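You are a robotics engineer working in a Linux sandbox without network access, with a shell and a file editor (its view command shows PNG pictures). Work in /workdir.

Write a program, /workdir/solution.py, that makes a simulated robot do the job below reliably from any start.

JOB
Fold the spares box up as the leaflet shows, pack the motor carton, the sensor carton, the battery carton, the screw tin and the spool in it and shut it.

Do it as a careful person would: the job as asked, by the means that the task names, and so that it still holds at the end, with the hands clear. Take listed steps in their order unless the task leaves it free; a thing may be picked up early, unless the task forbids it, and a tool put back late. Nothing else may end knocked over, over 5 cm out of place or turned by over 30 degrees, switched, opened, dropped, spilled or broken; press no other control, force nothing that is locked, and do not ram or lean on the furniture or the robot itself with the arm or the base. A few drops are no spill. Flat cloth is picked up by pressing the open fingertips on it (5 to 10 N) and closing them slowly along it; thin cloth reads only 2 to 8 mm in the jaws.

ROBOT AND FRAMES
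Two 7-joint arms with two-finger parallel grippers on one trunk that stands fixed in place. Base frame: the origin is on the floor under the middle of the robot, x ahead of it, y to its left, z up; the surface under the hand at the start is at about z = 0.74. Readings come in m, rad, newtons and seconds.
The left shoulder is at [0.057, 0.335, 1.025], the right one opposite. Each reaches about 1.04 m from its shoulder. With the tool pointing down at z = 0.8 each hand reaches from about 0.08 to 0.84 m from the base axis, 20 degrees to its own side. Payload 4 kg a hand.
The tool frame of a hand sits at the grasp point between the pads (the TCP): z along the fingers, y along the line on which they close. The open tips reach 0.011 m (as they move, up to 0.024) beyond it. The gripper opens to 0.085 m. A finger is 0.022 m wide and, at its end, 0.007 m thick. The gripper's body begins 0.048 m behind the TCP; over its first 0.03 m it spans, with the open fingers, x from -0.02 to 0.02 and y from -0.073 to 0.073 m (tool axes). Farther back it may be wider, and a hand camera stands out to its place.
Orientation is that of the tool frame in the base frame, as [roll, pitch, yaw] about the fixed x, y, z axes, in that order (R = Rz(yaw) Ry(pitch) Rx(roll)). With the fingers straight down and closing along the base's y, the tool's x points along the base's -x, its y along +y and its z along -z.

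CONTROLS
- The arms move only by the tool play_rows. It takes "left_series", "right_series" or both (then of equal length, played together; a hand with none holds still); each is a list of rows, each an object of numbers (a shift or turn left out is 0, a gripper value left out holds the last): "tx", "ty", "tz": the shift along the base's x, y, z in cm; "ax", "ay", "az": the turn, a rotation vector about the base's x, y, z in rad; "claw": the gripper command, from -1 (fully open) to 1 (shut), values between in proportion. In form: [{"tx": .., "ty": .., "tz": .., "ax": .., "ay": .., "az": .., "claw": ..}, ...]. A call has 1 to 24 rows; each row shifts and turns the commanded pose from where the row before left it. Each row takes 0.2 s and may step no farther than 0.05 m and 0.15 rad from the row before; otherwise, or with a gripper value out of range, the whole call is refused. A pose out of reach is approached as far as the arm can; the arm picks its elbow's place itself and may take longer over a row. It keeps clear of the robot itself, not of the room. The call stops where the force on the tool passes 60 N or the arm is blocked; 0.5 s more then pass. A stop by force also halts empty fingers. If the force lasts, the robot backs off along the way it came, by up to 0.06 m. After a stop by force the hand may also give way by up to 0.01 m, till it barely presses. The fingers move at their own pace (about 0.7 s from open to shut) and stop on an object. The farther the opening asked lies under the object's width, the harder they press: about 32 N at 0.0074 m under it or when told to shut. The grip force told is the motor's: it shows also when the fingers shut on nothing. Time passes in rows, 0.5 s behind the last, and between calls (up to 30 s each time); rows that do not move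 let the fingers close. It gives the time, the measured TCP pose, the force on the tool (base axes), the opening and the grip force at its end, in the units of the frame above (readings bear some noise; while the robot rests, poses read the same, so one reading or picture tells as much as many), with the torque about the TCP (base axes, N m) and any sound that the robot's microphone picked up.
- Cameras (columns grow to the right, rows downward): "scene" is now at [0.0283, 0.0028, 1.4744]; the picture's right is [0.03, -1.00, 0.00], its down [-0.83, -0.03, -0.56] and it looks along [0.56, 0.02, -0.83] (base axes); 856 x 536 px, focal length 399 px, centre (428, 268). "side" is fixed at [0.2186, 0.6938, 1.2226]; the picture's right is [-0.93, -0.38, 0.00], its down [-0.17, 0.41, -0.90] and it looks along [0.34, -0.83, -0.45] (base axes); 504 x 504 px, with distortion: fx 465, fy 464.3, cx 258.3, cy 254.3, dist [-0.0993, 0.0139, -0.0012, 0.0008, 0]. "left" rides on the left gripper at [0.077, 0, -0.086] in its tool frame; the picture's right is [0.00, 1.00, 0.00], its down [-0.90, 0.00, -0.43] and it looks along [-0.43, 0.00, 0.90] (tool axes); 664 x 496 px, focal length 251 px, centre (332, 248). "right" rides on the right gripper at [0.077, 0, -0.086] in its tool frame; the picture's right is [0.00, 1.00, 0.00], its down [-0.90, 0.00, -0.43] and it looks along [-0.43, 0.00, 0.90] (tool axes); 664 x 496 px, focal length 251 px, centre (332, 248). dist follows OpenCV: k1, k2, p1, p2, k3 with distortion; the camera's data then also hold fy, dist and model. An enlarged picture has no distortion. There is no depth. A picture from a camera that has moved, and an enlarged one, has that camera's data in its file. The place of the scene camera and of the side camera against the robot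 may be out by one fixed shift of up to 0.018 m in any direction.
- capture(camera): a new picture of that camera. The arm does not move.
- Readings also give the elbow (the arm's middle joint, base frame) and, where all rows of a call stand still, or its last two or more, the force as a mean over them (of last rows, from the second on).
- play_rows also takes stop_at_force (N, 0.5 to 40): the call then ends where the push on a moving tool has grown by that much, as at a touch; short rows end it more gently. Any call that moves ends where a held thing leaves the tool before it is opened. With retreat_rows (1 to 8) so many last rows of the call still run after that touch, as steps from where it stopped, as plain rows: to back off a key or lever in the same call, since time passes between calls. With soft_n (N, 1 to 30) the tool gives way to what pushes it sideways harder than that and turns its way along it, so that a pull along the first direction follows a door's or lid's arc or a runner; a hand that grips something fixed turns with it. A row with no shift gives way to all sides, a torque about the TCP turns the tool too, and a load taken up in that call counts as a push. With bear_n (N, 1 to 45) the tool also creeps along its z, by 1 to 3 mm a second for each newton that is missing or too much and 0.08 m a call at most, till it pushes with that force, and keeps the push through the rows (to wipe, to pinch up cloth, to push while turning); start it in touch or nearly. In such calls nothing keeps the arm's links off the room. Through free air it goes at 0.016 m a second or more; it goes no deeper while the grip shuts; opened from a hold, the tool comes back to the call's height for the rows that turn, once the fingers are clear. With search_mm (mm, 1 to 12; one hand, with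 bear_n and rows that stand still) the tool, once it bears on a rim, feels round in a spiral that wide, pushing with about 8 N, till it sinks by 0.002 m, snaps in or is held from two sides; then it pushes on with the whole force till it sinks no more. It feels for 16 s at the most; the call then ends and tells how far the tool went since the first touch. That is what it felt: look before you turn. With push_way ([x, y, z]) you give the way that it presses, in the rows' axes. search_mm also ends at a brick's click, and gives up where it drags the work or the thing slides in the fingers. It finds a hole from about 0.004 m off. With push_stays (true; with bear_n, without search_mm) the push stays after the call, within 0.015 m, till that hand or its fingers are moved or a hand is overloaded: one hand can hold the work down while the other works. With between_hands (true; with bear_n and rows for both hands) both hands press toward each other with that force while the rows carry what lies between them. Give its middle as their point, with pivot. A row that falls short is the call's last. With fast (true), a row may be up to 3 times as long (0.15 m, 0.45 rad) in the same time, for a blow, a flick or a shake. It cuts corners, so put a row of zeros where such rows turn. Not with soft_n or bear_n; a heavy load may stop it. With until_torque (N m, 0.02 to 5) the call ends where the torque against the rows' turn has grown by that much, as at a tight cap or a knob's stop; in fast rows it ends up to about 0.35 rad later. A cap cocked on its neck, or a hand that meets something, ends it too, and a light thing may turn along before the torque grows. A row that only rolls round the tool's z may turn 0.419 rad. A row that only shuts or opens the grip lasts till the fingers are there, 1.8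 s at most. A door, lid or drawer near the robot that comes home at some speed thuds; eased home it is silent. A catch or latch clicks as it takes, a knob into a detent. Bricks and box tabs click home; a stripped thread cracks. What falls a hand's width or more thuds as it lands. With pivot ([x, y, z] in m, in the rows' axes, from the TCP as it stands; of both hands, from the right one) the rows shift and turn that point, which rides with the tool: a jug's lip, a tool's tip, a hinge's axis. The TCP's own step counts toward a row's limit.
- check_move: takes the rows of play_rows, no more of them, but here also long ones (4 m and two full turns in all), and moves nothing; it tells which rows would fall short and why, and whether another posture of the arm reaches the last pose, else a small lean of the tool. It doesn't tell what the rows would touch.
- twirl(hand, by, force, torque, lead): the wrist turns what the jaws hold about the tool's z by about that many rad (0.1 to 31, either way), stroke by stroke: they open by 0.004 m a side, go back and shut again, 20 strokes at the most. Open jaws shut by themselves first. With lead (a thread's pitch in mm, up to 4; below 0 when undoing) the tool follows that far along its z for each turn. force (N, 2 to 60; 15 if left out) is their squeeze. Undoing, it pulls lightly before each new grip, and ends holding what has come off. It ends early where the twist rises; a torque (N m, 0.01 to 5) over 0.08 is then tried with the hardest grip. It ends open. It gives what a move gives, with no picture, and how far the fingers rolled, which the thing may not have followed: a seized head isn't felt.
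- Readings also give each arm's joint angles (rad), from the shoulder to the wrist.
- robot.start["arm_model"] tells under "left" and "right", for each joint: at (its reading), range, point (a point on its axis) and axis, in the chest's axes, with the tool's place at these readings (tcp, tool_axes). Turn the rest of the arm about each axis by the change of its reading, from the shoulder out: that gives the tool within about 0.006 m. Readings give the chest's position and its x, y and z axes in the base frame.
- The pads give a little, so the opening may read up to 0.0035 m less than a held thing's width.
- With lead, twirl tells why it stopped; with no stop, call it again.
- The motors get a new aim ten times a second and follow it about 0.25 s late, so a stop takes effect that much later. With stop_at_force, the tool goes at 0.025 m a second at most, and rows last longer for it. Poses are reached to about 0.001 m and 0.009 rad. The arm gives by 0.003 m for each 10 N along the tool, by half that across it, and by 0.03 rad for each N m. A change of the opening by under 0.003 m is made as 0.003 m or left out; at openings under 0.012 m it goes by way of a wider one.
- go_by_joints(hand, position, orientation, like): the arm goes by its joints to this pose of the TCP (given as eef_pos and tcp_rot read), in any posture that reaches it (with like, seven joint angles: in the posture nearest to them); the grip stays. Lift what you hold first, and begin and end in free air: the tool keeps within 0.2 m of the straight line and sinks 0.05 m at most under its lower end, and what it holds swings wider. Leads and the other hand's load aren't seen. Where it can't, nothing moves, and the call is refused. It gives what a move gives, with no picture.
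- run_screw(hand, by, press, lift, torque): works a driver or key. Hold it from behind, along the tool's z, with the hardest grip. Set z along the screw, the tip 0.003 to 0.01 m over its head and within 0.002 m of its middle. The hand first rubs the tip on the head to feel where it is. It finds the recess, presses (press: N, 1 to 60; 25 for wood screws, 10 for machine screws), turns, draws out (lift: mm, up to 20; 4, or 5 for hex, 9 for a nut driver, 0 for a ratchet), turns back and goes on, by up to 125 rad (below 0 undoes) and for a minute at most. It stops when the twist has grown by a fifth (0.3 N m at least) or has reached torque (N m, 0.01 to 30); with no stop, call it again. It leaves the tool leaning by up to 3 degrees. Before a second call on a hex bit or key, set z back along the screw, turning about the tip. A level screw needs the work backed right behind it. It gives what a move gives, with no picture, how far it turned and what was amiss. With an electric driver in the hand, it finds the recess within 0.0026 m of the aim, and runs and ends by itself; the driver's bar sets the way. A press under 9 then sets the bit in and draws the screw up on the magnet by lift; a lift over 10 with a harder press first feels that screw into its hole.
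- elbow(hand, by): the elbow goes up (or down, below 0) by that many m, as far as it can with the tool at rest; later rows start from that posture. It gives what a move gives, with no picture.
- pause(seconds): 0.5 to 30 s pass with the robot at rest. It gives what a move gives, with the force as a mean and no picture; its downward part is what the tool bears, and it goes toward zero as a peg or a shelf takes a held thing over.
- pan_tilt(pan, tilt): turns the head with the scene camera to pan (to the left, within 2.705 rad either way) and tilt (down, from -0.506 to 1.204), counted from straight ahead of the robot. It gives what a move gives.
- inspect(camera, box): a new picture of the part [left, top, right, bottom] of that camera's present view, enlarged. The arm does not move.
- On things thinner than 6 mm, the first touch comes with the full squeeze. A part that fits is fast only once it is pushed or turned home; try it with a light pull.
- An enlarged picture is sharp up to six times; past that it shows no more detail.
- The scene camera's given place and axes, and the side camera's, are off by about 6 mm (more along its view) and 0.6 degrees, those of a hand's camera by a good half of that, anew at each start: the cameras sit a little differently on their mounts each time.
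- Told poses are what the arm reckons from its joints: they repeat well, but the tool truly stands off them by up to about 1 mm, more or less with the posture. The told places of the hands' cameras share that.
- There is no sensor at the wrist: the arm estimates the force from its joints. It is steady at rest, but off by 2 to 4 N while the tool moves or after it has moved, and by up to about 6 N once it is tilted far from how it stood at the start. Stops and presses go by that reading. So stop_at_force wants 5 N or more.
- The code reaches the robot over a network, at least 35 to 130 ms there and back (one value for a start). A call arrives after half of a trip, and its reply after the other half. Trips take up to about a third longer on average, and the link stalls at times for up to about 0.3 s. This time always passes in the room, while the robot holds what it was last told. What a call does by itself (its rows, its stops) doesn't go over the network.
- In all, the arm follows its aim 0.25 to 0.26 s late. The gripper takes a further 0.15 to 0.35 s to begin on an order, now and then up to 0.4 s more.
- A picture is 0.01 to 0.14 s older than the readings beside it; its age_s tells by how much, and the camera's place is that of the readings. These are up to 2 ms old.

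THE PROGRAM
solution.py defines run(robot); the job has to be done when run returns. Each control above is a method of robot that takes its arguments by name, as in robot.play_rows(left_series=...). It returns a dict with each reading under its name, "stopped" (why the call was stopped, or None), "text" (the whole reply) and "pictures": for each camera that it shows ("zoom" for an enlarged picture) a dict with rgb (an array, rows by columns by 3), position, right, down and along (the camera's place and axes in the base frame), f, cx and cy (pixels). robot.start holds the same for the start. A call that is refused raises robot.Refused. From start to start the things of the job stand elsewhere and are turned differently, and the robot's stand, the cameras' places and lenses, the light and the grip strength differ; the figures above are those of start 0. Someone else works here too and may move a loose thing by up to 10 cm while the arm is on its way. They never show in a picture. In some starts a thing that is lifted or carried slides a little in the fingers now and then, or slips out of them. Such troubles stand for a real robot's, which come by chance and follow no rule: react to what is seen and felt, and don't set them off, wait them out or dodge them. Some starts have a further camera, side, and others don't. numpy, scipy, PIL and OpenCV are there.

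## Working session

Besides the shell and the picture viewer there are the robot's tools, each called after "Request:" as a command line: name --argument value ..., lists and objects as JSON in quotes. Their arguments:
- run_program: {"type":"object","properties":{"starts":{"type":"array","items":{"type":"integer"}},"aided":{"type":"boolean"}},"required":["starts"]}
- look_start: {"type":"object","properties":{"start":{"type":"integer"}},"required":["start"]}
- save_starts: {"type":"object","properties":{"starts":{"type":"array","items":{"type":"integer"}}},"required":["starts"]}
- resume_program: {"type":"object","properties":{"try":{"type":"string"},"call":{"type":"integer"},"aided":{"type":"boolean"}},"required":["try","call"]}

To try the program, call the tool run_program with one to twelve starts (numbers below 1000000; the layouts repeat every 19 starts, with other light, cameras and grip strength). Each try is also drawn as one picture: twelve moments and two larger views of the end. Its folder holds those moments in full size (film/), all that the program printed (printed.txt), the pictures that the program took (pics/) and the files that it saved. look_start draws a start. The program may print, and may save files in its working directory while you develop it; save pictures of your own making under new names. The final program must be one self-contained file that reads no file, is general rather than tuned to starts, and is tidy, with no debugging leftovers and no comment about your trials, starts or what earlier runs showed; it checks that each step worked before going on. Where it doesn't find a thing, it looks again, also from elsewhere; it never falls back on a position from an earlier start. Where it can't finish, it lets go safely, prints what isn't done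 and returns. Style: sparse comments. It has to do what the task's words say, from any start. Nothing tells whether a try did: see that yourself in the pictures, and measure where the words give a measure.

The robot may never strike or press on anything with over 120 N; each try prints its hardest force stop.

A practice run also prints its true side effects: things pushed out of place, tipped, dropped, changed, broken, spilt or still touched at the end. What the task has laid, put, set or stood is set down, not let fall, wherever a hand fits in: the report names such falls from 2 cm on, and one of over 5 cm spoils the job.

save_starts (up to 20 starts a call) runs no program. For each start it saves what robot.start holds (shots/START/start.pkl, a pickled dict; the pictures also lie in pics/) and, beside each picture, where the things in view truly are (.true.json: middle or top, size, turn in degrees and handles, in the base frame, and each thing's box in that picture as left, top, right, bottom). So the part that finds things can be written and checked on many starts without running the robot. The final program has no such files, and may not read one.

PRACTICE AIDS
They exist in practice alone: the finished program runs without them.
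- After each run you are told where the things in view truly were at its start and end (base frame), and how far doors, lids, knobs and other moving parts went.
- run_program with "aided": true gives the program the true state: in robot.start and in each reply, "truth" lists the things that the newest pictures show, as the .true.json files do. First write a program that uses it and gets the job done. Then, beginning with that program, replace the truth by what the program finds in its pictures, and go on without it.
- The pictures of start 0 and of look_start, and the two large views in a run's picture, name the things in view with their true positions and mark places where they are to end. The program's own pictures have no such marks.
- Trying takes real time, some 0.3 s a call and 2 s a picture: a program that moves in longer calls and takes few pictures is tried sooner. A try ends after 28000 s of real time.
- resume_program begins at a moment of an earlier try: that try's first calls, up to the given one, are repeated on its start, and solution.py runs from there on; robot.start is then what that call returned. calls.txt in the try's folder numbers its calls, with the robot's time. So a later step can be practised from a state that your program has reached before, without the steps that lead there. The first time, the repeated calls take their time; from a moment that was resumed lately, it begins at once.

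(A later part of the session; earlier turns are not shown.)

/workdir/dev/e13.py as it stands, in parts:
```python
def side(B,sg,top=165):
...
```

```bash
cd /workdir
mkdir -p src; cat > src/a_model.py <<'E'
"""Fold the spares box, pack the five spares in it and shut it.

Lengths are in mm and angles in degrees. The world frame is the base frame, moved up to the table top.
The box frame lies in the middle of the box's floor: x toward the robot, y toward the lid.
Hand F works on the front wall's side of the box, hand L on the lid's side.
"""
import cv2
import numpy as np
from scipy.optimize import least_squares
from scipy.spatial.transform import Rotation

X, Y, Z = np.eye(3)
TABLE = 740 * Z
SIGNS = {'+': 1, '-': -1}


class Failed(Exception):
    pass


def sin(a):
    return np.sin(np.radians(a))


def cos(a):
    return np.cos(np.radians(a))


def norm(v):
    return np.linalg.norm(v, axis=-1)


def unit(v):
    v = np.asarray(v, float)
    return v / (norm(v)[..., None] + 1e-12)


def turn(v):
    return Rotation.from_rotvec(np.asarray(v, float), degrees=True).as_matrix()


def wrap(a, period=360):
    return (a + period / 2) % period - period / 2


def segment_distance(points, a, b):
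    t = np.clip((points - a) @ (b - a) / ((b - a) @ (b - a) + 1e-9), 0, 1)
    return norm(points - a - t[..., None] * (b - a))


# ---------------------------------------------------------------- the blank

CARD = 1.5
SIDE, END, WALL = 91.5, 76.7, 48.0
EAR, TOP, INNER = 73.2, 6.6, 44.7
LID, LID_SIDE, FLAP, WING = 143.0, 87.1, 39.3, 40.0
LID_END = END + WALL + LID


class Panel:
    """A convex panel in the flat blank. A corner (x, y, 1) begins a cut edge, (x, y, 0) a crease."""

    def __init__(self, name, parent, hinge, outward, corners):
        self.name, self.parent = name, parent
        self.hinge = np.array([*hinge, CARD])
        self.axis = np.cross(outward, Z)
        corners = np.array(corners, float)
        self.outline = corners[:, :2]
        ends = np.roll(self.outline, -1, 0)
        normals = unit((ends - self.outline) @ [[0, -1], [1, 0]])
        self.normals = normals * np.sign(((self.outline - self.outline.mean(0)) * normals).sum(1))[:, None]
        self.limits = (self.outline * self.normals).sum(1)
        rim = []
        for a, b, n, cut in zip(self.outline, ends, self.normals, corners[:, 2]):
            count = int(norm(b - a) / 5)
            rim += [[*(a + (b - a) * (i + .5) / count), CARD, *n, 0, cut] for i in range(count)]
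        self.rim = np.array(rim)

    def outside(self, flat):
        return (flat[..., :2] @ self.normals.T - self.limits).max(-1)


def make_panels():
    def band(name, parent, y0, y1, x0, x1, last=0):
        corners = [(x0, y0, parent is not None), (x1, y1, last), (-x1, y1, parent is not None), (-x0, y0, 0)]
        return Panel(name, parent, (0, y0), np.sign(y1) * Y, corners)

    top = -END - WALL
    panels = [band('floor', None, -END, END, SIDE, SIDE),
              band('front', 'floor', -END, top, 92.3, 92.3),
              band('top', 'front', top, top - TOP, 88, 88),
              band('inner', 'top', top - TOP, top - TOP - INNER, 88, 85.5, 1),
              band('back', 'floor', END, END + WALL, 91.5, 91.5),
              band('lid', 'back', END + WALL, LID_END, LID_SIDE, LID_SIDE),
              band('flap', 'lid', LID_END, LID_END + FLAP, 82, 70, 1)]
    for s, g in SIGNS.items():
        def sided(name, parent, hinge, outward, corners):
            panels.append(Panel(name + s, parent, (g * hinge[0], hinge[1]), outward,
                                [(g * x, y, cut) for x, y, cut in corners]))
        sided('side', 'floor', (SIDE, 0), g * X,
              [(SIDE, -EAR, 0), (SIDE + WALL, -EAR, 1), (SIDE + WALL, EAR, 0), (SIDE, EAR, 0)])
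        for name, v, end in (('front ear', -1, 132.0), ('back ear', 1, 128.0)):
            sided(name, 'side' + s, (0, v * EAR), v * Y,
                  [(93.5, v * EAR, 1), (93.5, v * end, 1), (127, v * end, 1), (137.5, v * (end - 20), 1),
                   (137.5, v * EAR, 0)])
        sided('wing', 'lid', (LID_SIDE, 0), g * X,
              [(LID_SIDE, 131, 1), (95, 132.5, 1), (102, 137, 1), (110, 145.5, 1), (118.5, 159, 1), (127, 174, 1),
               (127, 244, 1), (LID_SIDE, 259, 0)])
        sided('tab', 'inner', (0, 0), -Y, [(32.5, -175, 0), (33.5, -178.7, 1), (66.5, -178.7, 0), (67.5, -175, 0)])
    return {p.name: p for p in panels}


PANELS = make_panels()
CREASES = [n for n in PANELS if n != 'floor' and not n.startswith('tab')]
CAMERAS = ('scene', 'left', 'right')
POSE = ('x', 'y', 'yaw')


def box_frame(state):
    axes = turn(Z * state['yaw'])
    if axes[0, 0] > 0:
        axes = axes * [-1, 1, 1]
    return axes, np.array([state['x'], state['y'], 0.])


def panel_frames(state):
    frames = {}
    for name, p in PANELS.items():
        if p.parent is None:
            frames[name] = box_frame(state)
        else:
            axes, origin = frames[p.parent]
            fold = turn(p.axis * state.get(name, 0))
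            frames[name] = axes @ fold, origin + axes @ (p.hinge - fold @ p.hinge)
    return frames


def blank_distance(state, points):
    """Distance of points on the table from the flat blank."""
    axes, origin = box_frame(state)
    flat = (points - origin) @ axes
    return np.min([p.outside(flat) for p in PANELS.values()], 0)


E
cat > src/b_track.py <<'E'
# ---------------------------------------------------------------- seeing the box

class View:
    """A picture. 'links' are capsules around the arms, which hide what lies behind them."""

    def __init__(self, camera, picture, links=()):
        self.camera, self.links = camera, links
        self.rgb = np.asarray(picture['rgb'], np.float32)
        self.told_place = np.array(picture['position']) * 1000 - TABLE
        self.told_axes = np.array([picture['right'], picture['down'], picture['along']]).T
        self.f, self.centre = picture['f'], np.array([picture['cx'], picture['cy']]) - .5
        self.size = np.array(self.rgb.shape[1::-1])
        soft = cv2.GaussianBlur(self.rgb, (0, 0), .7)
        self.level = np.minimum(soft[..., 1], soft[..., 2])
        self.teal = self.level - soft[..., 0] - np.maximum(0, abs(soft[..., 1] - soft[..., 2]) - .2 * self.level)
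        self.mount({})

    def mount(self, state):
        error = np.array([state.get((self.camera, i), 0.) for i in range(6)])
        self.place = self.told_place + self.told_axes @ error[:3]
        self.axes = self.told_axes @ turn(error[3:])
        return self

    def project(self, points):
        q = (np.asarray(points, float) - self.place) @ self.axes
        return self.centre + self.f * q[..., :2] / np.maximum(q[..., 2:], 1)

    def rays(self, pixels):
        q = (np.asarray(pixels, float) - self.centre) / self.f
        return unit(np.concatenate([q, np.ones_like(q[..., :1])], -1) @ self.axes.T)

    def ground(self, pixels, height=0):
        rays = self.rays(pixels)
        return self.place + rays * ((height - self.place[2]) / rays[..., 2:])

    def read(self, image, pixels):
        return cv2.remap(image, np.asarray(pixels, np.float32), None, cv2.INTER_LINEAR)

    def shows(self, points):
        shape, points = np.shape(points)[:-1], np.reshape(points, (-1, 3))
        pixels = self.project(points)
        seen = ((pixels > 3) & (pixels < self.size - 4)).all(-1)
        rays, depth = unit(points - self.place), norm(points - self.place)
        for a, b, radius in self.links:
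            for ball in np.linspace(a, b, int(norm(b - a) / radius * 1.5) + 2) - self.place:
                along = np.clip(rays @ ball, 0, depth)
                seen &= ball @ ball - 2 * along * (rays @ ball) + along ** 2 > radius ** 2
        return seen.reshape(shape)


class Edges:
    """The borders of teal faces that a view should show, if the box is in the given state."""

    def __init__(self, view, state, names=PANELS):
        self.view = view.mount(state)
        frames = panel_frames(state)
        face = {n: CARD * np.sign((view.place - o) @ a[:, 2] - CARD) for n, (a, o) in frames.items()}
        self.names = list(names)
        self.owner = np.concatenate([[i] * len(PANELS[n].rim) for i, n in enumerate(self.names)])
        rim = np.concatenate([PANELS[n].rim for n in self.names])
        lift = np.array([face[n] for n in self.names])[self.owner, None] * Z
        self.flat = rim[:, :3] + lift
        points = self.place(frames, self.flat)
        self.pixels = view.project(points)
        along = view.project(self.place(frames, self.flat + np.cross(Z, rim[:, 3:6]))) - self.pixels
        across = unit(along @ [[0, -1], [1, 0]])
        inward = view.project(self.place(frames, self.flat - 10 * rim[:, 3:6])) - self.pixels
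        breadth = (inward * across).sum(1)
        self.normals = -across * np.sign(breadth)[:, None]
        cut = ((view.project(self.place(frames, self.flat - 2 * lift)) - self.pixels) * self.normals).sum(1)

        def first_face(pixels):
            rays, nearest = view.rays(pixels), np.full(len(pixels), np.inf)
            for n, (axes, origin) in frames.items():
                eye, way = (view.place - origin) @ axes, rays @ axes
                t = (CARD + face[n] - eye[2]) / (way[:, 2] + 1e-12)
                hit = (t > 0) & (PANELS[n].outside(eye + t[:, None] * way) < .4)
                nearest = np.where(hit, np.minimum(nearest, t), nearest)
            return nearest

        depth = norm(points - view.place)
        visible = (first_face(self.pixels) > depth - 1.5) & (abs(breadth) > 1.5) & view.shows(points)
        bare = np.isinf(first_face(self.pixels + 1.2 * self.normals))
        bare &= np.isinf(first_face(self.pixels + 3 * self.normals))
        keep = visible & (bare | ((rim[:, 6] > 0) & (cut > 1.2)))
        self.weight = np.where(rim[keep, 6] > 0, 1, .4)
        self.owner, self.flat = self.owner[keep], self.flat[keep]
        self.pixels, self.normals = self.pixels[keep], self.normals[keep]

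    def place(self, frames, flat):
        axes, origins = (np.array([frames[n][i] for n in self.names])[self.owner] for i in (0, 1))
        return np.einsum('nij,nj->ni', axes, flat) + origins

    def search(self, span):
        """How far out, in pixels, the teal really ends at each border point, and whether it does."""
        if not len(self.pixels):
            return np.zeros(0), np.zeros(0, bool)
        steps = np.arange(-span - 2, span + 2.1, .5)
        line = self.pixels[:, None] + steps[:, None] * self.normals[:, None]
        sideways = (self.normals @ [[0, -1], [1, 0]])[:, None]
        teal = np.mean([self.view.read(self.view.teal, line + k * sideways) for k in (-1.2, 0, 1.2)], 0)
        inside, level = teal[:, :-8], self.view.read(self.view.level, line)[:, :-8]
        drop = (inside - teal[:, 8:]) / np.maximum(inside, 12)
        valid = (inside > .22 * level + 4) & (drop > .35)
        slope = (teal[:, 2:-6] - teal[:, 6:-2]) / np.maximum(inside, teal.max(1, keepdims=True) / 2 + 6)
        steps, rows = steps[4:-4], np.arange(len(teal))
        peak = np.zeros_like(valid)
        peak[:, 1:-1] = (slope[:, 1:-1] >= slope[:, :-2]) & (slope[:, 1:-1] > slope[:, 2:])
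        best = np.argmax((valid & peak) * np.minimum(slope, .5) * np.exp(-(steps / span) ** 2), 1)
        found = (valid & peak)[rows, best]
        best = np.clip(best, 1, len(steps) - 2)
        a, b, c = (slope[rows, best + k] for k in (-1, 0, 1))
        return steps[best] + .25 * np.clip((a - c) / np.minimum(a - 2 * b + c, -1e-6), -1, 1), found

    def support(self, span=3):
        offset, found = self.search(span)
        return self.weight * found * np.exp(-(offset / span * 1.3) ** 2)


def fit(views, state, spread, spans=(9, 6, 4, 3, 2)):
    """Moves the entries of the state that are named in 'spread' till the box's borders match the views."""
    keys, sigma = list(spread), np.array(list(spread.values()), float)
    start = np.array([state.get(k, 0.) for k in keys])
    value = start.copy()

    def full(v):
        return {**state, **dict(zip(keys, v))}

    for span in spans:
        edges = [Edges(view, full(value)) for view in views]
        offset, found = (np.concatenate(part) for part in zip(*(e.search(span) for e in edges)))
        weight = found * np.concatenate([e.weight for e in edges])

        def error(v):
            s = full(v)
            frames = panel_frames(s)
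            return np.concatenate([((e.view.mount(s).project(e.place(frames, e.flat)) - e.pixels) * e.normals).sum(1)
                                   for e in edges]) - offset

        base = error(value)
        slopes = np.array([(error(value + .01 * step) - base) * 100 for step in np.eye(len(keys))]).T
        change = np.zeros(len(keys))
        for scale in np.geomspace(span, span / 5, 6):
            w = .3 * weight / (1 + ((base + slopes @ change) / scale) ** 2) ** 2
            change = np.linalg.solve((slopes.T * w) @ slopes + np.diag(sigma ** -2),
                                     (start - value) / sigma ** 2 - slopes.T @ (w * base))
        value = value + change
    return full(value)


def agreement(views, state, names=PANELS):
    support = np.concatenate([Edges(view, state, names).support() for view in views])
    return support.sum() / (len(support) + 5)


def with_children(names):
    names = list(names)
    for n, p in PANELS.items():
        if p.parent in names and n not in names:
            names.append(n)
    return names


def scan(views, state, options):
    """The likeliest of several changes to the state."""
    names = PANELS if set(options[0]) & set(POSE) else with_children(options[0])

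    def score(option):
        edges = [Edges(view, {**state, **option}, names) for view in views]
        return sum((e.support(4) - .3 * e.weight).sum() for e in edges)

    return {**state, **max(options, key=score)}


GRID_STEP = 2.5
GRID = np.stack(np.meshgrid(np.arange(120, 950, GRID_STEP), np.arange(-620, 620, GRID_STEP), [0.], indexing='ij'),
                -1)[:, :, 0]


def find_blank(view):
    pixels = view.project(GRID)
    teal = view.read(view.teal, pixels) > .22 * view.read(view.level, pixels) + 4
    _, labels, stats, _ = cv2.connectedComponentsWithStats(teal.astype(np.uint8))
    if len(stats) < 2 or stats[1:, 4].max() * GRID_STEP ** 2 < 60000:
        return None
    points = GRID[labels == 1 + np.argmax(stats[1:, 4])][::7]
    model = GRID[::2, ::2] - 500 * X
    middle = model[blank_distance(dict(x=0, y=0, yaw=0), model) < 0].mean(0)[1]
    options = []
    for yaw in range(0, 360, 2):
        x, y, _ = points.mean(0) - turn(Z * yaw) @ Y * middle
        options.append(dict(x=x, y=y, yaw=yaw))
    best = min(options, key=lambda s: np.clip(blank_distance(s, points), 0, 10).sum())
    return {**dict.fromkeys(CREASES, 0.), **best}


def calibrate(views, state):
    """The flat blank, seen from several sides, tells its own place and how each camera sits on its mount."""
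    spread = dict.fromkeys(POSE, 30)
    for camera in CAMERAS:
        for i in range(6):
            spread[camera, i] = ((12, .7) if camera == 'scene' else (4, .5))[i // 3]
    for view in views:
        if view.camera == 'scene':
            own = {k: s for k, s in spread.items() if k[0] == 'scene'}
            state = fit([v for v in views if v.camera != 'scene'], state, dict.fromkeys(POSE, 30), (22, 14, 9))
            state = fit([view], state, own, (36, 24, 14, 9))
            break
    return fit(views, state, spread, (12, 9, 6, 4, 3, 2))


E
cat > dev/tv.py <<'E'
import pickle,glob,sys,time
exec(''.join(open(f).read() for f in sorted(glob.glob('/workdir/src/[a-c]_*.py'))))
np.set_printoptions(suppress=True,precision=2,linewidth=200)
def draw(view,state,k=1):
    e=Edges(view,state); off,found=e.search(3); im=cv2.resize(view.rgb.astype(np.uint8),None,fx=k,fy=k,interpolation=cv2.INTER_CUBIC)
    for p,o,f in zip(e.pixels,off,found):
        q=((p+.5)*k-.5).round().astype(int); cv2.circle(im,tuple(map(int,q)),1,(255,255,0) if f and abs(o)<1 else (255,0,0),-1)
    return im
E
cat > dev/t1.py <<'E'
exec(open('/workdir/dev/tv.py').read())
res={}
for s in (1,3,12,16):
    D=pickle.load(open(f'runs/036_start{s}/data.pkl','rb')); V=[View(P['name'],P) for P in D['views']]
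    t=time.time(); st=find_blank(V[0]); b=D['truth']['spares box']
    print(s,b['centre'],b['yaw'],[round(st[k],1) for k in POSE],time.time()-t)
    vs=[V[1]]+V[3:9]; st=calibrate(vs,st)
    print('  ',[round(st[k],2) for k in POSE],time.time()-t,[round(agreement([v],st),2) for v in vs])
    for c in CAMERAS: print('   ',c,np.array([st[c,i] for i in range(6)]))
    for v in vs:
        e=Edges(v,st); off,f=e.search(4)
        P=e.place(panel_frames(st),e.flat); g=v.ground(e.pixels+off[:,None]*e.normals,3); A,o=box_frame(st)
        for i in np.where(f)[0]:
            n=e.names[e.owner[i]]; p=PANELS[n]; j=np.argmax(e.flat[i,:2]@p.normals.T-p.limits)
            res.setdefault((n.rstrip('+-'),j if n[-1] in '+-' or j!=2 else 0),[]).append((((g[i]-P[i])@A)[:2]@p.normals[j],v.camera=='scene'))
    pickle.dump(st,open(f'runs/036_start{s}/st.pkl','wb'))
for k,v in sorted(res.items()):
    v=np.array(v); print(k,len(v),'%.2f %.2f sd %.2f'%(np.median(v[v[:,1]==0,0]),np.median(v[v[:,1]==1,0]) if v[:,1].any() else 9,v[:,0].std()))
cv2.imwrite('pics/m.png',np.vstack([draw(vs[0],st)[:496,:856],np.pad(draw(vs[2],st),((0,0),(0,192),(0,0)))])[...,::-1])
E
python3 dev/t1.py
```

```text
1 [0.382, -0.108, 0.741] -1.0 [np.float64(389.9), np.float64(-110.8), 0] 0.4517083168029785
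   [np.float64(382.49), np.float64(-108.57), np.float64(-0.26)] 0.9069972038269043 [np.float64(0.83), np.float64(0.91), np.float64(0.87), np.float64(0.93), np.float64(0.89), np.float64(0.85), np.float64(0.77)]
    scene [  7.87   8.6  -16.06   0.34  -0.64   0.12]
    left [-0.58  0.62  4.81  0.09  0.52 -0.3 ]
    right [-3.52 -0.13  2.14 -0.18  0.25  0.01]
3 [0.549, 0.092, 0.741] -168.0 [np.float64(540.9), np.float64(108.7), 194] 0.4195597171783447
   [np.float64(549.67), np.float64(92.63), np.float64(192.01)] 0.8663961887359619 [np.float64(0.84), np.float64(0.92), np.float64(0.84), np.float64(0.93), np.float64(0.93), np.float64(0.82), np.float64(0.85)]
    scene [12.67  0.47 -2.9   0.39  0.31  0.79]
    left [-2.32 -3.19 -0.78  0.14 -0.07 -0.09]
    right [ 4.13  0.54  6.27  0.01 -0.22  0.01]
12 [0.431, -0.111, 0.741] -169.0 [np.float64(419.4), np.float64(-132.8), 190] 0.43801093101501465
   [np.float64(430.83), np.float64(-110.43), np.float64(190.12)] 0.8868317604064941 [np.float64(0.83), np.float64(0.68), np.float64(0.69), np.float64(0.74), np.float64(0.49), np.float64(0.48), np.float64(0.46)]
    scene [-2.98 -7.73 17.58  0.28 -0.85  0.62]
    left [ 2.76 -0.11 -0.24 -0.38 -0.14  0.44]
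    right [ 1.86 -1.48 -0.56  0.32 -0.01  0.33]
16 [0.372, -0.038, 0.741] -168.0 [np.float64(383.0), np.float64(-48.0), 192] 0.4372251033782959
   [np.float64(372.66), np.float64(-37.98), np.float64(192.06)] 0.8883695602416992 [np.float64(0.84), np.float64(0.93), np.float64(0.89), np.float64(0.8), np.float64(0.93), np.float64(0.85), np.float64(0.78)]
    scene [-10.12   6.25  -6.52  -0.13  -0.04  -0.4 ]
    left [ 1.69 -2.38 -1.71  0.35  0.11  0.15]
    right [ 2.07 -1.85  0.65 -0.01  0.16  0.38]
('back', np.int64(0)) 36 nan 0.09 sd 0.17
('back', np.int64(1)) 47 0.81 0.93 sd 0.90
('back ear', np.int64(0)) 148 -0.86 -0.88 sd 0.25
('back ear', np.int64(1)) 302 0.88 0.97 sd 0.74
('back ear', np.int64(2)) 194 0.34 0.64 sd 0.39
('back ear', np.int64(3)) 311 -0.12 -0.01 sd 0.24
('flap', np.int64(0)) 351 0.10 0.43 sd 0.35
('flap', np.int64(1)) 495 -0.08 -0.08 sd 0.71
('front', np.int64(0)) 36 nan 0.17 sd 0.24
('front', np.int64(1)) 48 -0.36 -0.38 sd 0.91
('front ear', np.int64(0)) 97 -0.77 -1.24 sd 0.52
('front ear', np.int64(1)) 272 0.31 -0.05 sd 0.82
('front ear', np.int64(2)) 190 0.19 0.12 sd 0.55
('front ear', np.int64(3)) 322 -0.12 -0.02 sd 0.81
('inner', np.int64(0)) 388 0.44 0.43 sd 0.37
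('inner', np.int64(1)) 419 0.53 -0.03 sd 0.91
('lid', np.int64(0)) 145 0.65 1.05 sd 0.63
('lid', np.int64(1)) 43 -0.15 0.13 sd 0.73
('side', np.int64(1)) 1383 -0.22 -0.12 sd 0.29
('tab', np.int64(1)) 238 0.69 0.24 sd 0.83
('top', np.int64(0)) 50 0.43 0.80 sd 0.49
('wing', np.int64(0)) 53 0.16 0.29 sd 0.86
('wing', np.int64(1)) 51 -0.08 -0.06 sd 0.72
('wing', np.int64(2)) 102 -0.08 0.26 sd 0.61
('wing', np.int64(3)) 151 0.11 0.37 sd 0.49
('wing', np.int64(4)) 153 -0.15 0.05 sd 0.53
('wing', np.int64(5)) 670 -0.26 -0.03 sd 0.43
('wing', np.int64(6)) 392 1.42 1.47 sd 0.70
numpy/_core/fromnumeric.py:3860: RuntimeWarning: Mean of empty slice.
  return _methods._mean(a, axis=axis, dtype=dtype,
numpy/_core/_methods.py:144: RuntimeWarning: invalid value encountered in scalar divide
  ret = ret.dtype.type(ret / rcount)
```

```bash
cd /workdir; cat > dev/t2.py <<'E'
exec(open('/workdir/dev/tv.py').read())
import json
for s in range(19):
    T={}
    for f in glob.glob(f'shots/{s}/pics/*.true.json'):
        for t in json.load(open(f))['things']: T[t['name']]=t
    b=T['spares box']; c=np.array(b['centre'])
    print(s,b['size'],T['spares box inside']['size'],{n[11:]:int(round(norm((np.array(t['pivot'])-c)[:2])*1000)) for n,t in T.items() if 'pivot' in t and n[11:] in('lid','lid flap','wall top','front wall')},[T[n]['size'] for n in('motor carton','spool') if n in T])
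s=12
D=pickle.load(open(f'runs/036_start{s}/data.pkl','rb')); V=[View(P['name'],P) for P in D['views']]; st=pickle.load(open(f'runs/036_start{s}/st.pkl','rb'))
cv2.imwrite('pics/m.png',draw(V[7],st,2)[...,::-1])
E
python3 dev/t2.py
```

```text
0 [0.183, 0.153, 0.003] [0.156, 0.116] {'wall top': 124, 'front wall': 76, 'lid': 125, 'lid flap': 268} [[0.062, 0.028, 0.02], [0.042, 0.042, 0.018]]
1 [0.183, 0.153, 0.003] [0.156, 0.116] {'wall top': 125, 'front wall': 77} [[0.062, 0.028, 0.02], [0.042, 0.042, 0.018]]
2 [0.183, 0.153, 0.003] [0.156, 0.116] {'lid': 125, 'wall top': 124} [[0.062, 0.028, 0.02], [0.042, 0.042, 0.018]]
3 [0.183, 0.153, 0.003] [0.156, 0.116] {'lid flap': 267, 'lid': 125} [[0.062, 0.028, 0.02], [0.042, 0.042, 0.018]]
4 [0.183, 0.153, 0.003] [0.156, 0.116] {'lid': 125, 'lid flap': 268, 'wall top': 125, 'front wall': 77} [[0.062, 0.028, 0.02], [0.042, 0.042, 0.018]]
5 [0.183, 0.153, 0.003] [0.156, 0.116] {'front wall': 76, 'wall top': 125, 'lid flap': 268} [[0.062, 0.028, 0.02], [0.042, 0.042, 0.018]]
6 [0.183, 0.153, 0.003] [0.156, 0.116] {'wall top': 125, 'front wall': 77} [[0.062, 0.028, 0.02], [0.042, 0.042, 0.018]]
7 [0.183, 0.153, 0.003] [0.156, 0.116] {'lid': 125, 'wall top': 125} [[0.062, 0.028, 0.02], [0.042, 0.042, 0.018]]
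8 [0.183, 0.153, 0.003] [0.156, 0.116] {'lid': 124, 'lid flap': 267} [[0.062, 0.028, 0.02], [0.042, 0.042, 0.018]]
9 [0.183, 0.153, 0.003] [0.156, 0.116] {'lid': 125, 'lid flap': 267, 'wall top': 125} [[0.062, 0.028, 0.02], [0.042, 0.042, 0.018]]
10 [0.183, 0.153, 0.003] [0.156, 0.116] {'lid': 126, 'lid flap': 268} [[0.062, 0.028, 0.02], [0.042, 0.042, 0.018]]
11 [0.183, 0.153, 0.003] [0.156, 0.116] {'lid flap': 268, 'lid': 125} [[0.062, 0.028, 0.02], [0.042, 0.042, 0.018]]
12 [0.183, 0.153, 0.003] [0.156, 0.116] {'lid': 124, 'lid flap': 268} [[0.062, 0.028, 0.02], [0.042, 0.042, 0.018]]
13 [0.183, 0.153, 0.003] [0.156, 0.116] {'lid': 125, 'lid flap': 268} [[0.062, 0.028, 0.02], [0.042, 0.042, 0.018]]
14 [0.183, 0.153, 0.003] [0.156, 0.116] {'wall top': 124, 'front wall': 77, 'lid flap': 267} [[0.062, 0.028, 0.02], [0.042, 0.042, 0.018]]
15 [0.183, 0.153, 0.003] [0.156, 0.116] {'wall top': 124, 'front wall': 77} [[0.062, 0.028, 0.02], [0.042, 0.042, 0.018]]
16 [0.183, 0.153, 0.003] [0.156, 0.116] {'lid': 125, 'lid flap': 268} [[0.062, 0.028, 0.02], [0.042, 0.042, 0.018]]
17 [0.183, 0.153, 0.003] [0.156, 0.116] {'lid': 125, 'lid flap': 267} [[0.062, 0.028, 0.02], [0.042, 0.042, 0.018]]
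18 [0.183, 0.153, 0.003] [0.156, 0.116] {'wall top': 124, 'front wall': 77} [[0.062, 0.028, 0.02], [0.042, 0.042, 0.018]]
```

View /workdir/pics/m.png

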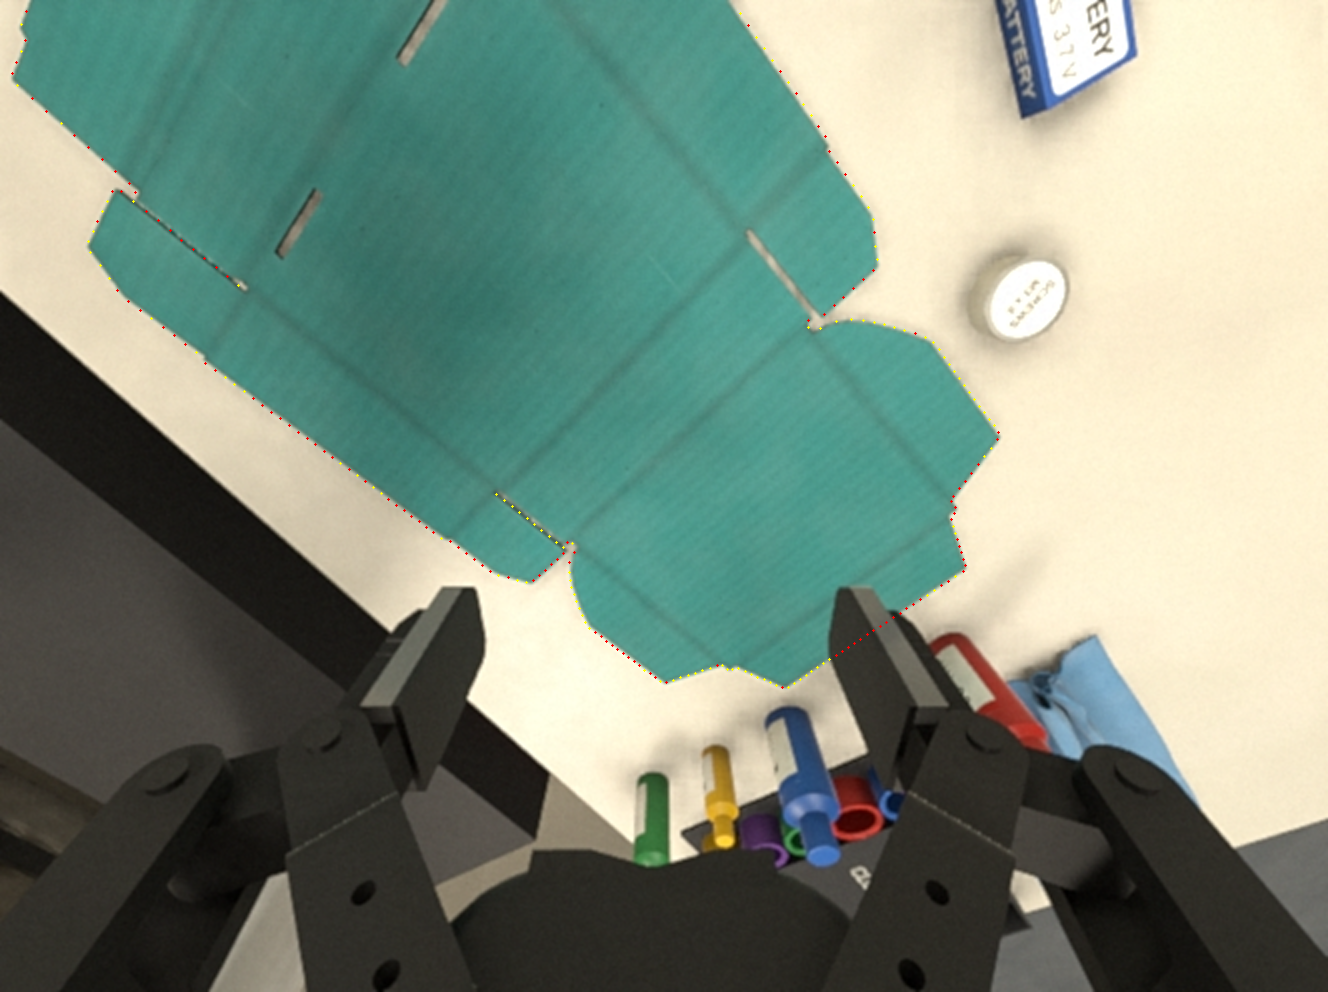

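```bash
cd /workdir; ls; ls src dev; cat src/a_model.py
```

```text
__pycache__
dev
geo.py
ov.py
pics
runs
shots
solution.py
src
start0
dev:
e1.py
e10.py
e11.py
e12.py
e13.py
e14.py
e15.py
e16.py
e17.py
e18.py
e19.py
e2.py
e20.py
e21.py
e22.py
e23.py
e24.py
e25.py
e26.py
e27.py
e3.py
e4.py
e5.py
e6.py
e7.py
e8.py
e9.py
lib0.py
lib1.py
lib2.py
maps.py
mont.py
t1.py
t2.py
tv.py

src:
a_model.py
b_track.py
"""Fold the spares box, pack the five spares in it and shut it.

Lengths are in mm and angles in degrees. The world frame is the base frame, moved up to the table top.
The box frame lies in the middle of the box's floor: x toward the robot, y toward the lid.
Hand F works on the front wall's side of the box, hand L on the lid's side.
"""
import cv2
import numpy as np
from scipy.optimize import least_squares
from scipy.spatial.transform import Rotation

X, Y, Z = np.eye(3)
TABLE = 740 * Z
SIGNS = {'+': 1, '-': -1}


class Failed(Exception):
    pass


def sin(a):
    return np.sin(np.radians(a))


def cos(a):
    return np.cos(np.radians(a))


def norm(v):
    return np.linalg.norm(v, axis=-1)


def unit(v):
    v = np.asarray(v, float)
    return v / (norm(v)[..., None] + 1e-12)


def turn(v):
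    return Rotation.from_rotvec(np.asarray(v, float), degrees=True).as_matrix()


def wrap(a, period=360):
    return (a + period / 2) % period - period / 2


def segment_distance(points, a, b):
    t = np.clip((points - a) @ (b - a) / ((b - a) @ (b - a) + 1e-9), 0, 1)
    return norm(points - a - t[..., None] * (b - a))


# ---------------------------------------------------------------- the blank

CARD = 1.5
SIDE, END, WALL = 91.5, 76.7, 48.0
EAR, TOP, INNER = 73.2, 6.6, 44.7
LID, LID_SIDE, FLAP, WING = 143.0, 87.1, 39.3, 40.0
LID_END = END + WALL + LID


class Panel:
    """A convex panel in the flat blank. A corner (x, y, 1) begins a cut edge, (x, y, 0) a crease."""

    def __init__(self, name, parent, hinge, outward, corners):
        self.name, self.parent = name, parent
        self.hinge = np.array([*hinge, CARD])
        self.axis = np.cross(outward, Z)
        corners = np.array(corners, float)
        self.outline = corners[:, :2]
        ends = np.roll(self.outline, -1, 0)
        normals = unit((ends - self.outline) @ [[0, -1], [1, 0]])
        self.normals = normals * np.sign(((self.outline - self.outline.mean(0)) * normals).sum(1))[:, None]
        self.limits = (self.outline * self.normals).sum(1)
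        rim = []
        for a, b, n, cut in zip(self.outline, ends, self.normals, corners[:, 2]):
            count = int(norm(b - a) / 5)
            rim += [[*(a + (b - a) * (i + .5) / count), CARD, *n, 0, cut] for i in range(count)]
        self.rim = np.array(rim)

    def outside(self, flat):
        return (flat[..., :2] @ self.normals.T - self.limits).max(-1)


def make_panels():
    def band(name, parent, y0, y1, x0, x1, last=0):
        corners = [(x0, y0, parent is not None), (x1, y1, last), (-x1, y1, parent is not None), (-x0, y0, 0)]
        return Panel(name, parent, (0, y0), np.sign(y1) * Y, corners)

    top = -END - WALL
    panels = [band('floor', None, -END, END, SIDE, SIDE),
              band('front', 'floor', -END, top, 92.3, 92.3),
              band('top', 'front', top, top - TOP, 88, 88),
              band('inner', 'top', top - TOP, top - TOP - INNER, 88, 85.5, 1),
              band('back', 'floor', END, END + WALL, 91.5, 91.5),
              band('lid', 'back', END + WALL, LID_END, LID_SIDE, LID_SIDE),
              band('flap', 'lid', LID_END, LID_END + FLAP, 82, 70, 1)]
    for s, g in SIGNS.items():
        def sided(name, parent, hinge, outward, corners):
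            panels.append(Panel(name + s, parent, (g * hinge[0], hinge[1]), outward,
                                [(g * x, y, cut) for x, y, cut in corners]))
        sided('side', 'floor', (SIDE, 0), g * X,
              [(SIDE, -EAR, 0), (SIDE + WALL, -EAR, 1), (SIDE + WALL, EAR, 0), (SIDE, EAR, 0)])
        for name, v, end in (('front ear', -1, 132.0), ('back ear', 1, 128.0)):
            sided(name, 'side' + s, (0, v * EAR), v * Y,
                  [(93.5, v * EAR, 1), (93.5, v * end, 1), (127, v * end, 1), (137.5, v * (end - 20), 1),
                   (137.5, v * EAR, 0)])
        sided('wing', 'lid', (LID_SIDE, 0), g * X,
              [(LID_SIDE, 131, 1), (95, 132.5, 1), (102, 137, 1), (110, 145.5, 1), (118.5, 159, 1), (127, 174, 1),
               (127, 244, 1), (LID_SIDE, 259, 0)])
        sided('tab', 'inner', (0, 0), -Y, [(32.5, -175, 0), (33.5, -178.7, 1), (66.5, -178.7, 0), (67.5, -175, 0)])
    return {p.name: p for p in panels}


PANELS = make_panels()
CREASES = [n for n in PANELS if n != 'floor' and not n.startswith('tab')]
CAMERAS = ('scene', 'left', 'right')
POSE = ('x', 'y', 'yaw')


def box_frame(state):
    axes = turn(Z * state['yaw'])
    if axes[0, 0] > 0:
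        axes = axes * [-1, 1, 1]
    return axes, np.array([state['x'], state['y'], 0.])


def panel_frames(state):
    frames = {}
    for name, p in PANELS.items():
        if p.parent is None:
            frames[name] = box_frame(state)
        else:
            axes, origin = frames[p.parent]
            fold = turn(p.axis * state.get(name, 0))
            frames[name] = axes @ fold, origin + axes @ (p.hinge - fold @ p.hinge)
    return frames


def blank_distance(state, points):
    """Distance of points on the table from the flat blank."""
    axes, origin = box_frame(state)
    flat = (points - origin) @ axes
    return np.min([p.outside(flat) for p in PANELS.values()], 0)
```

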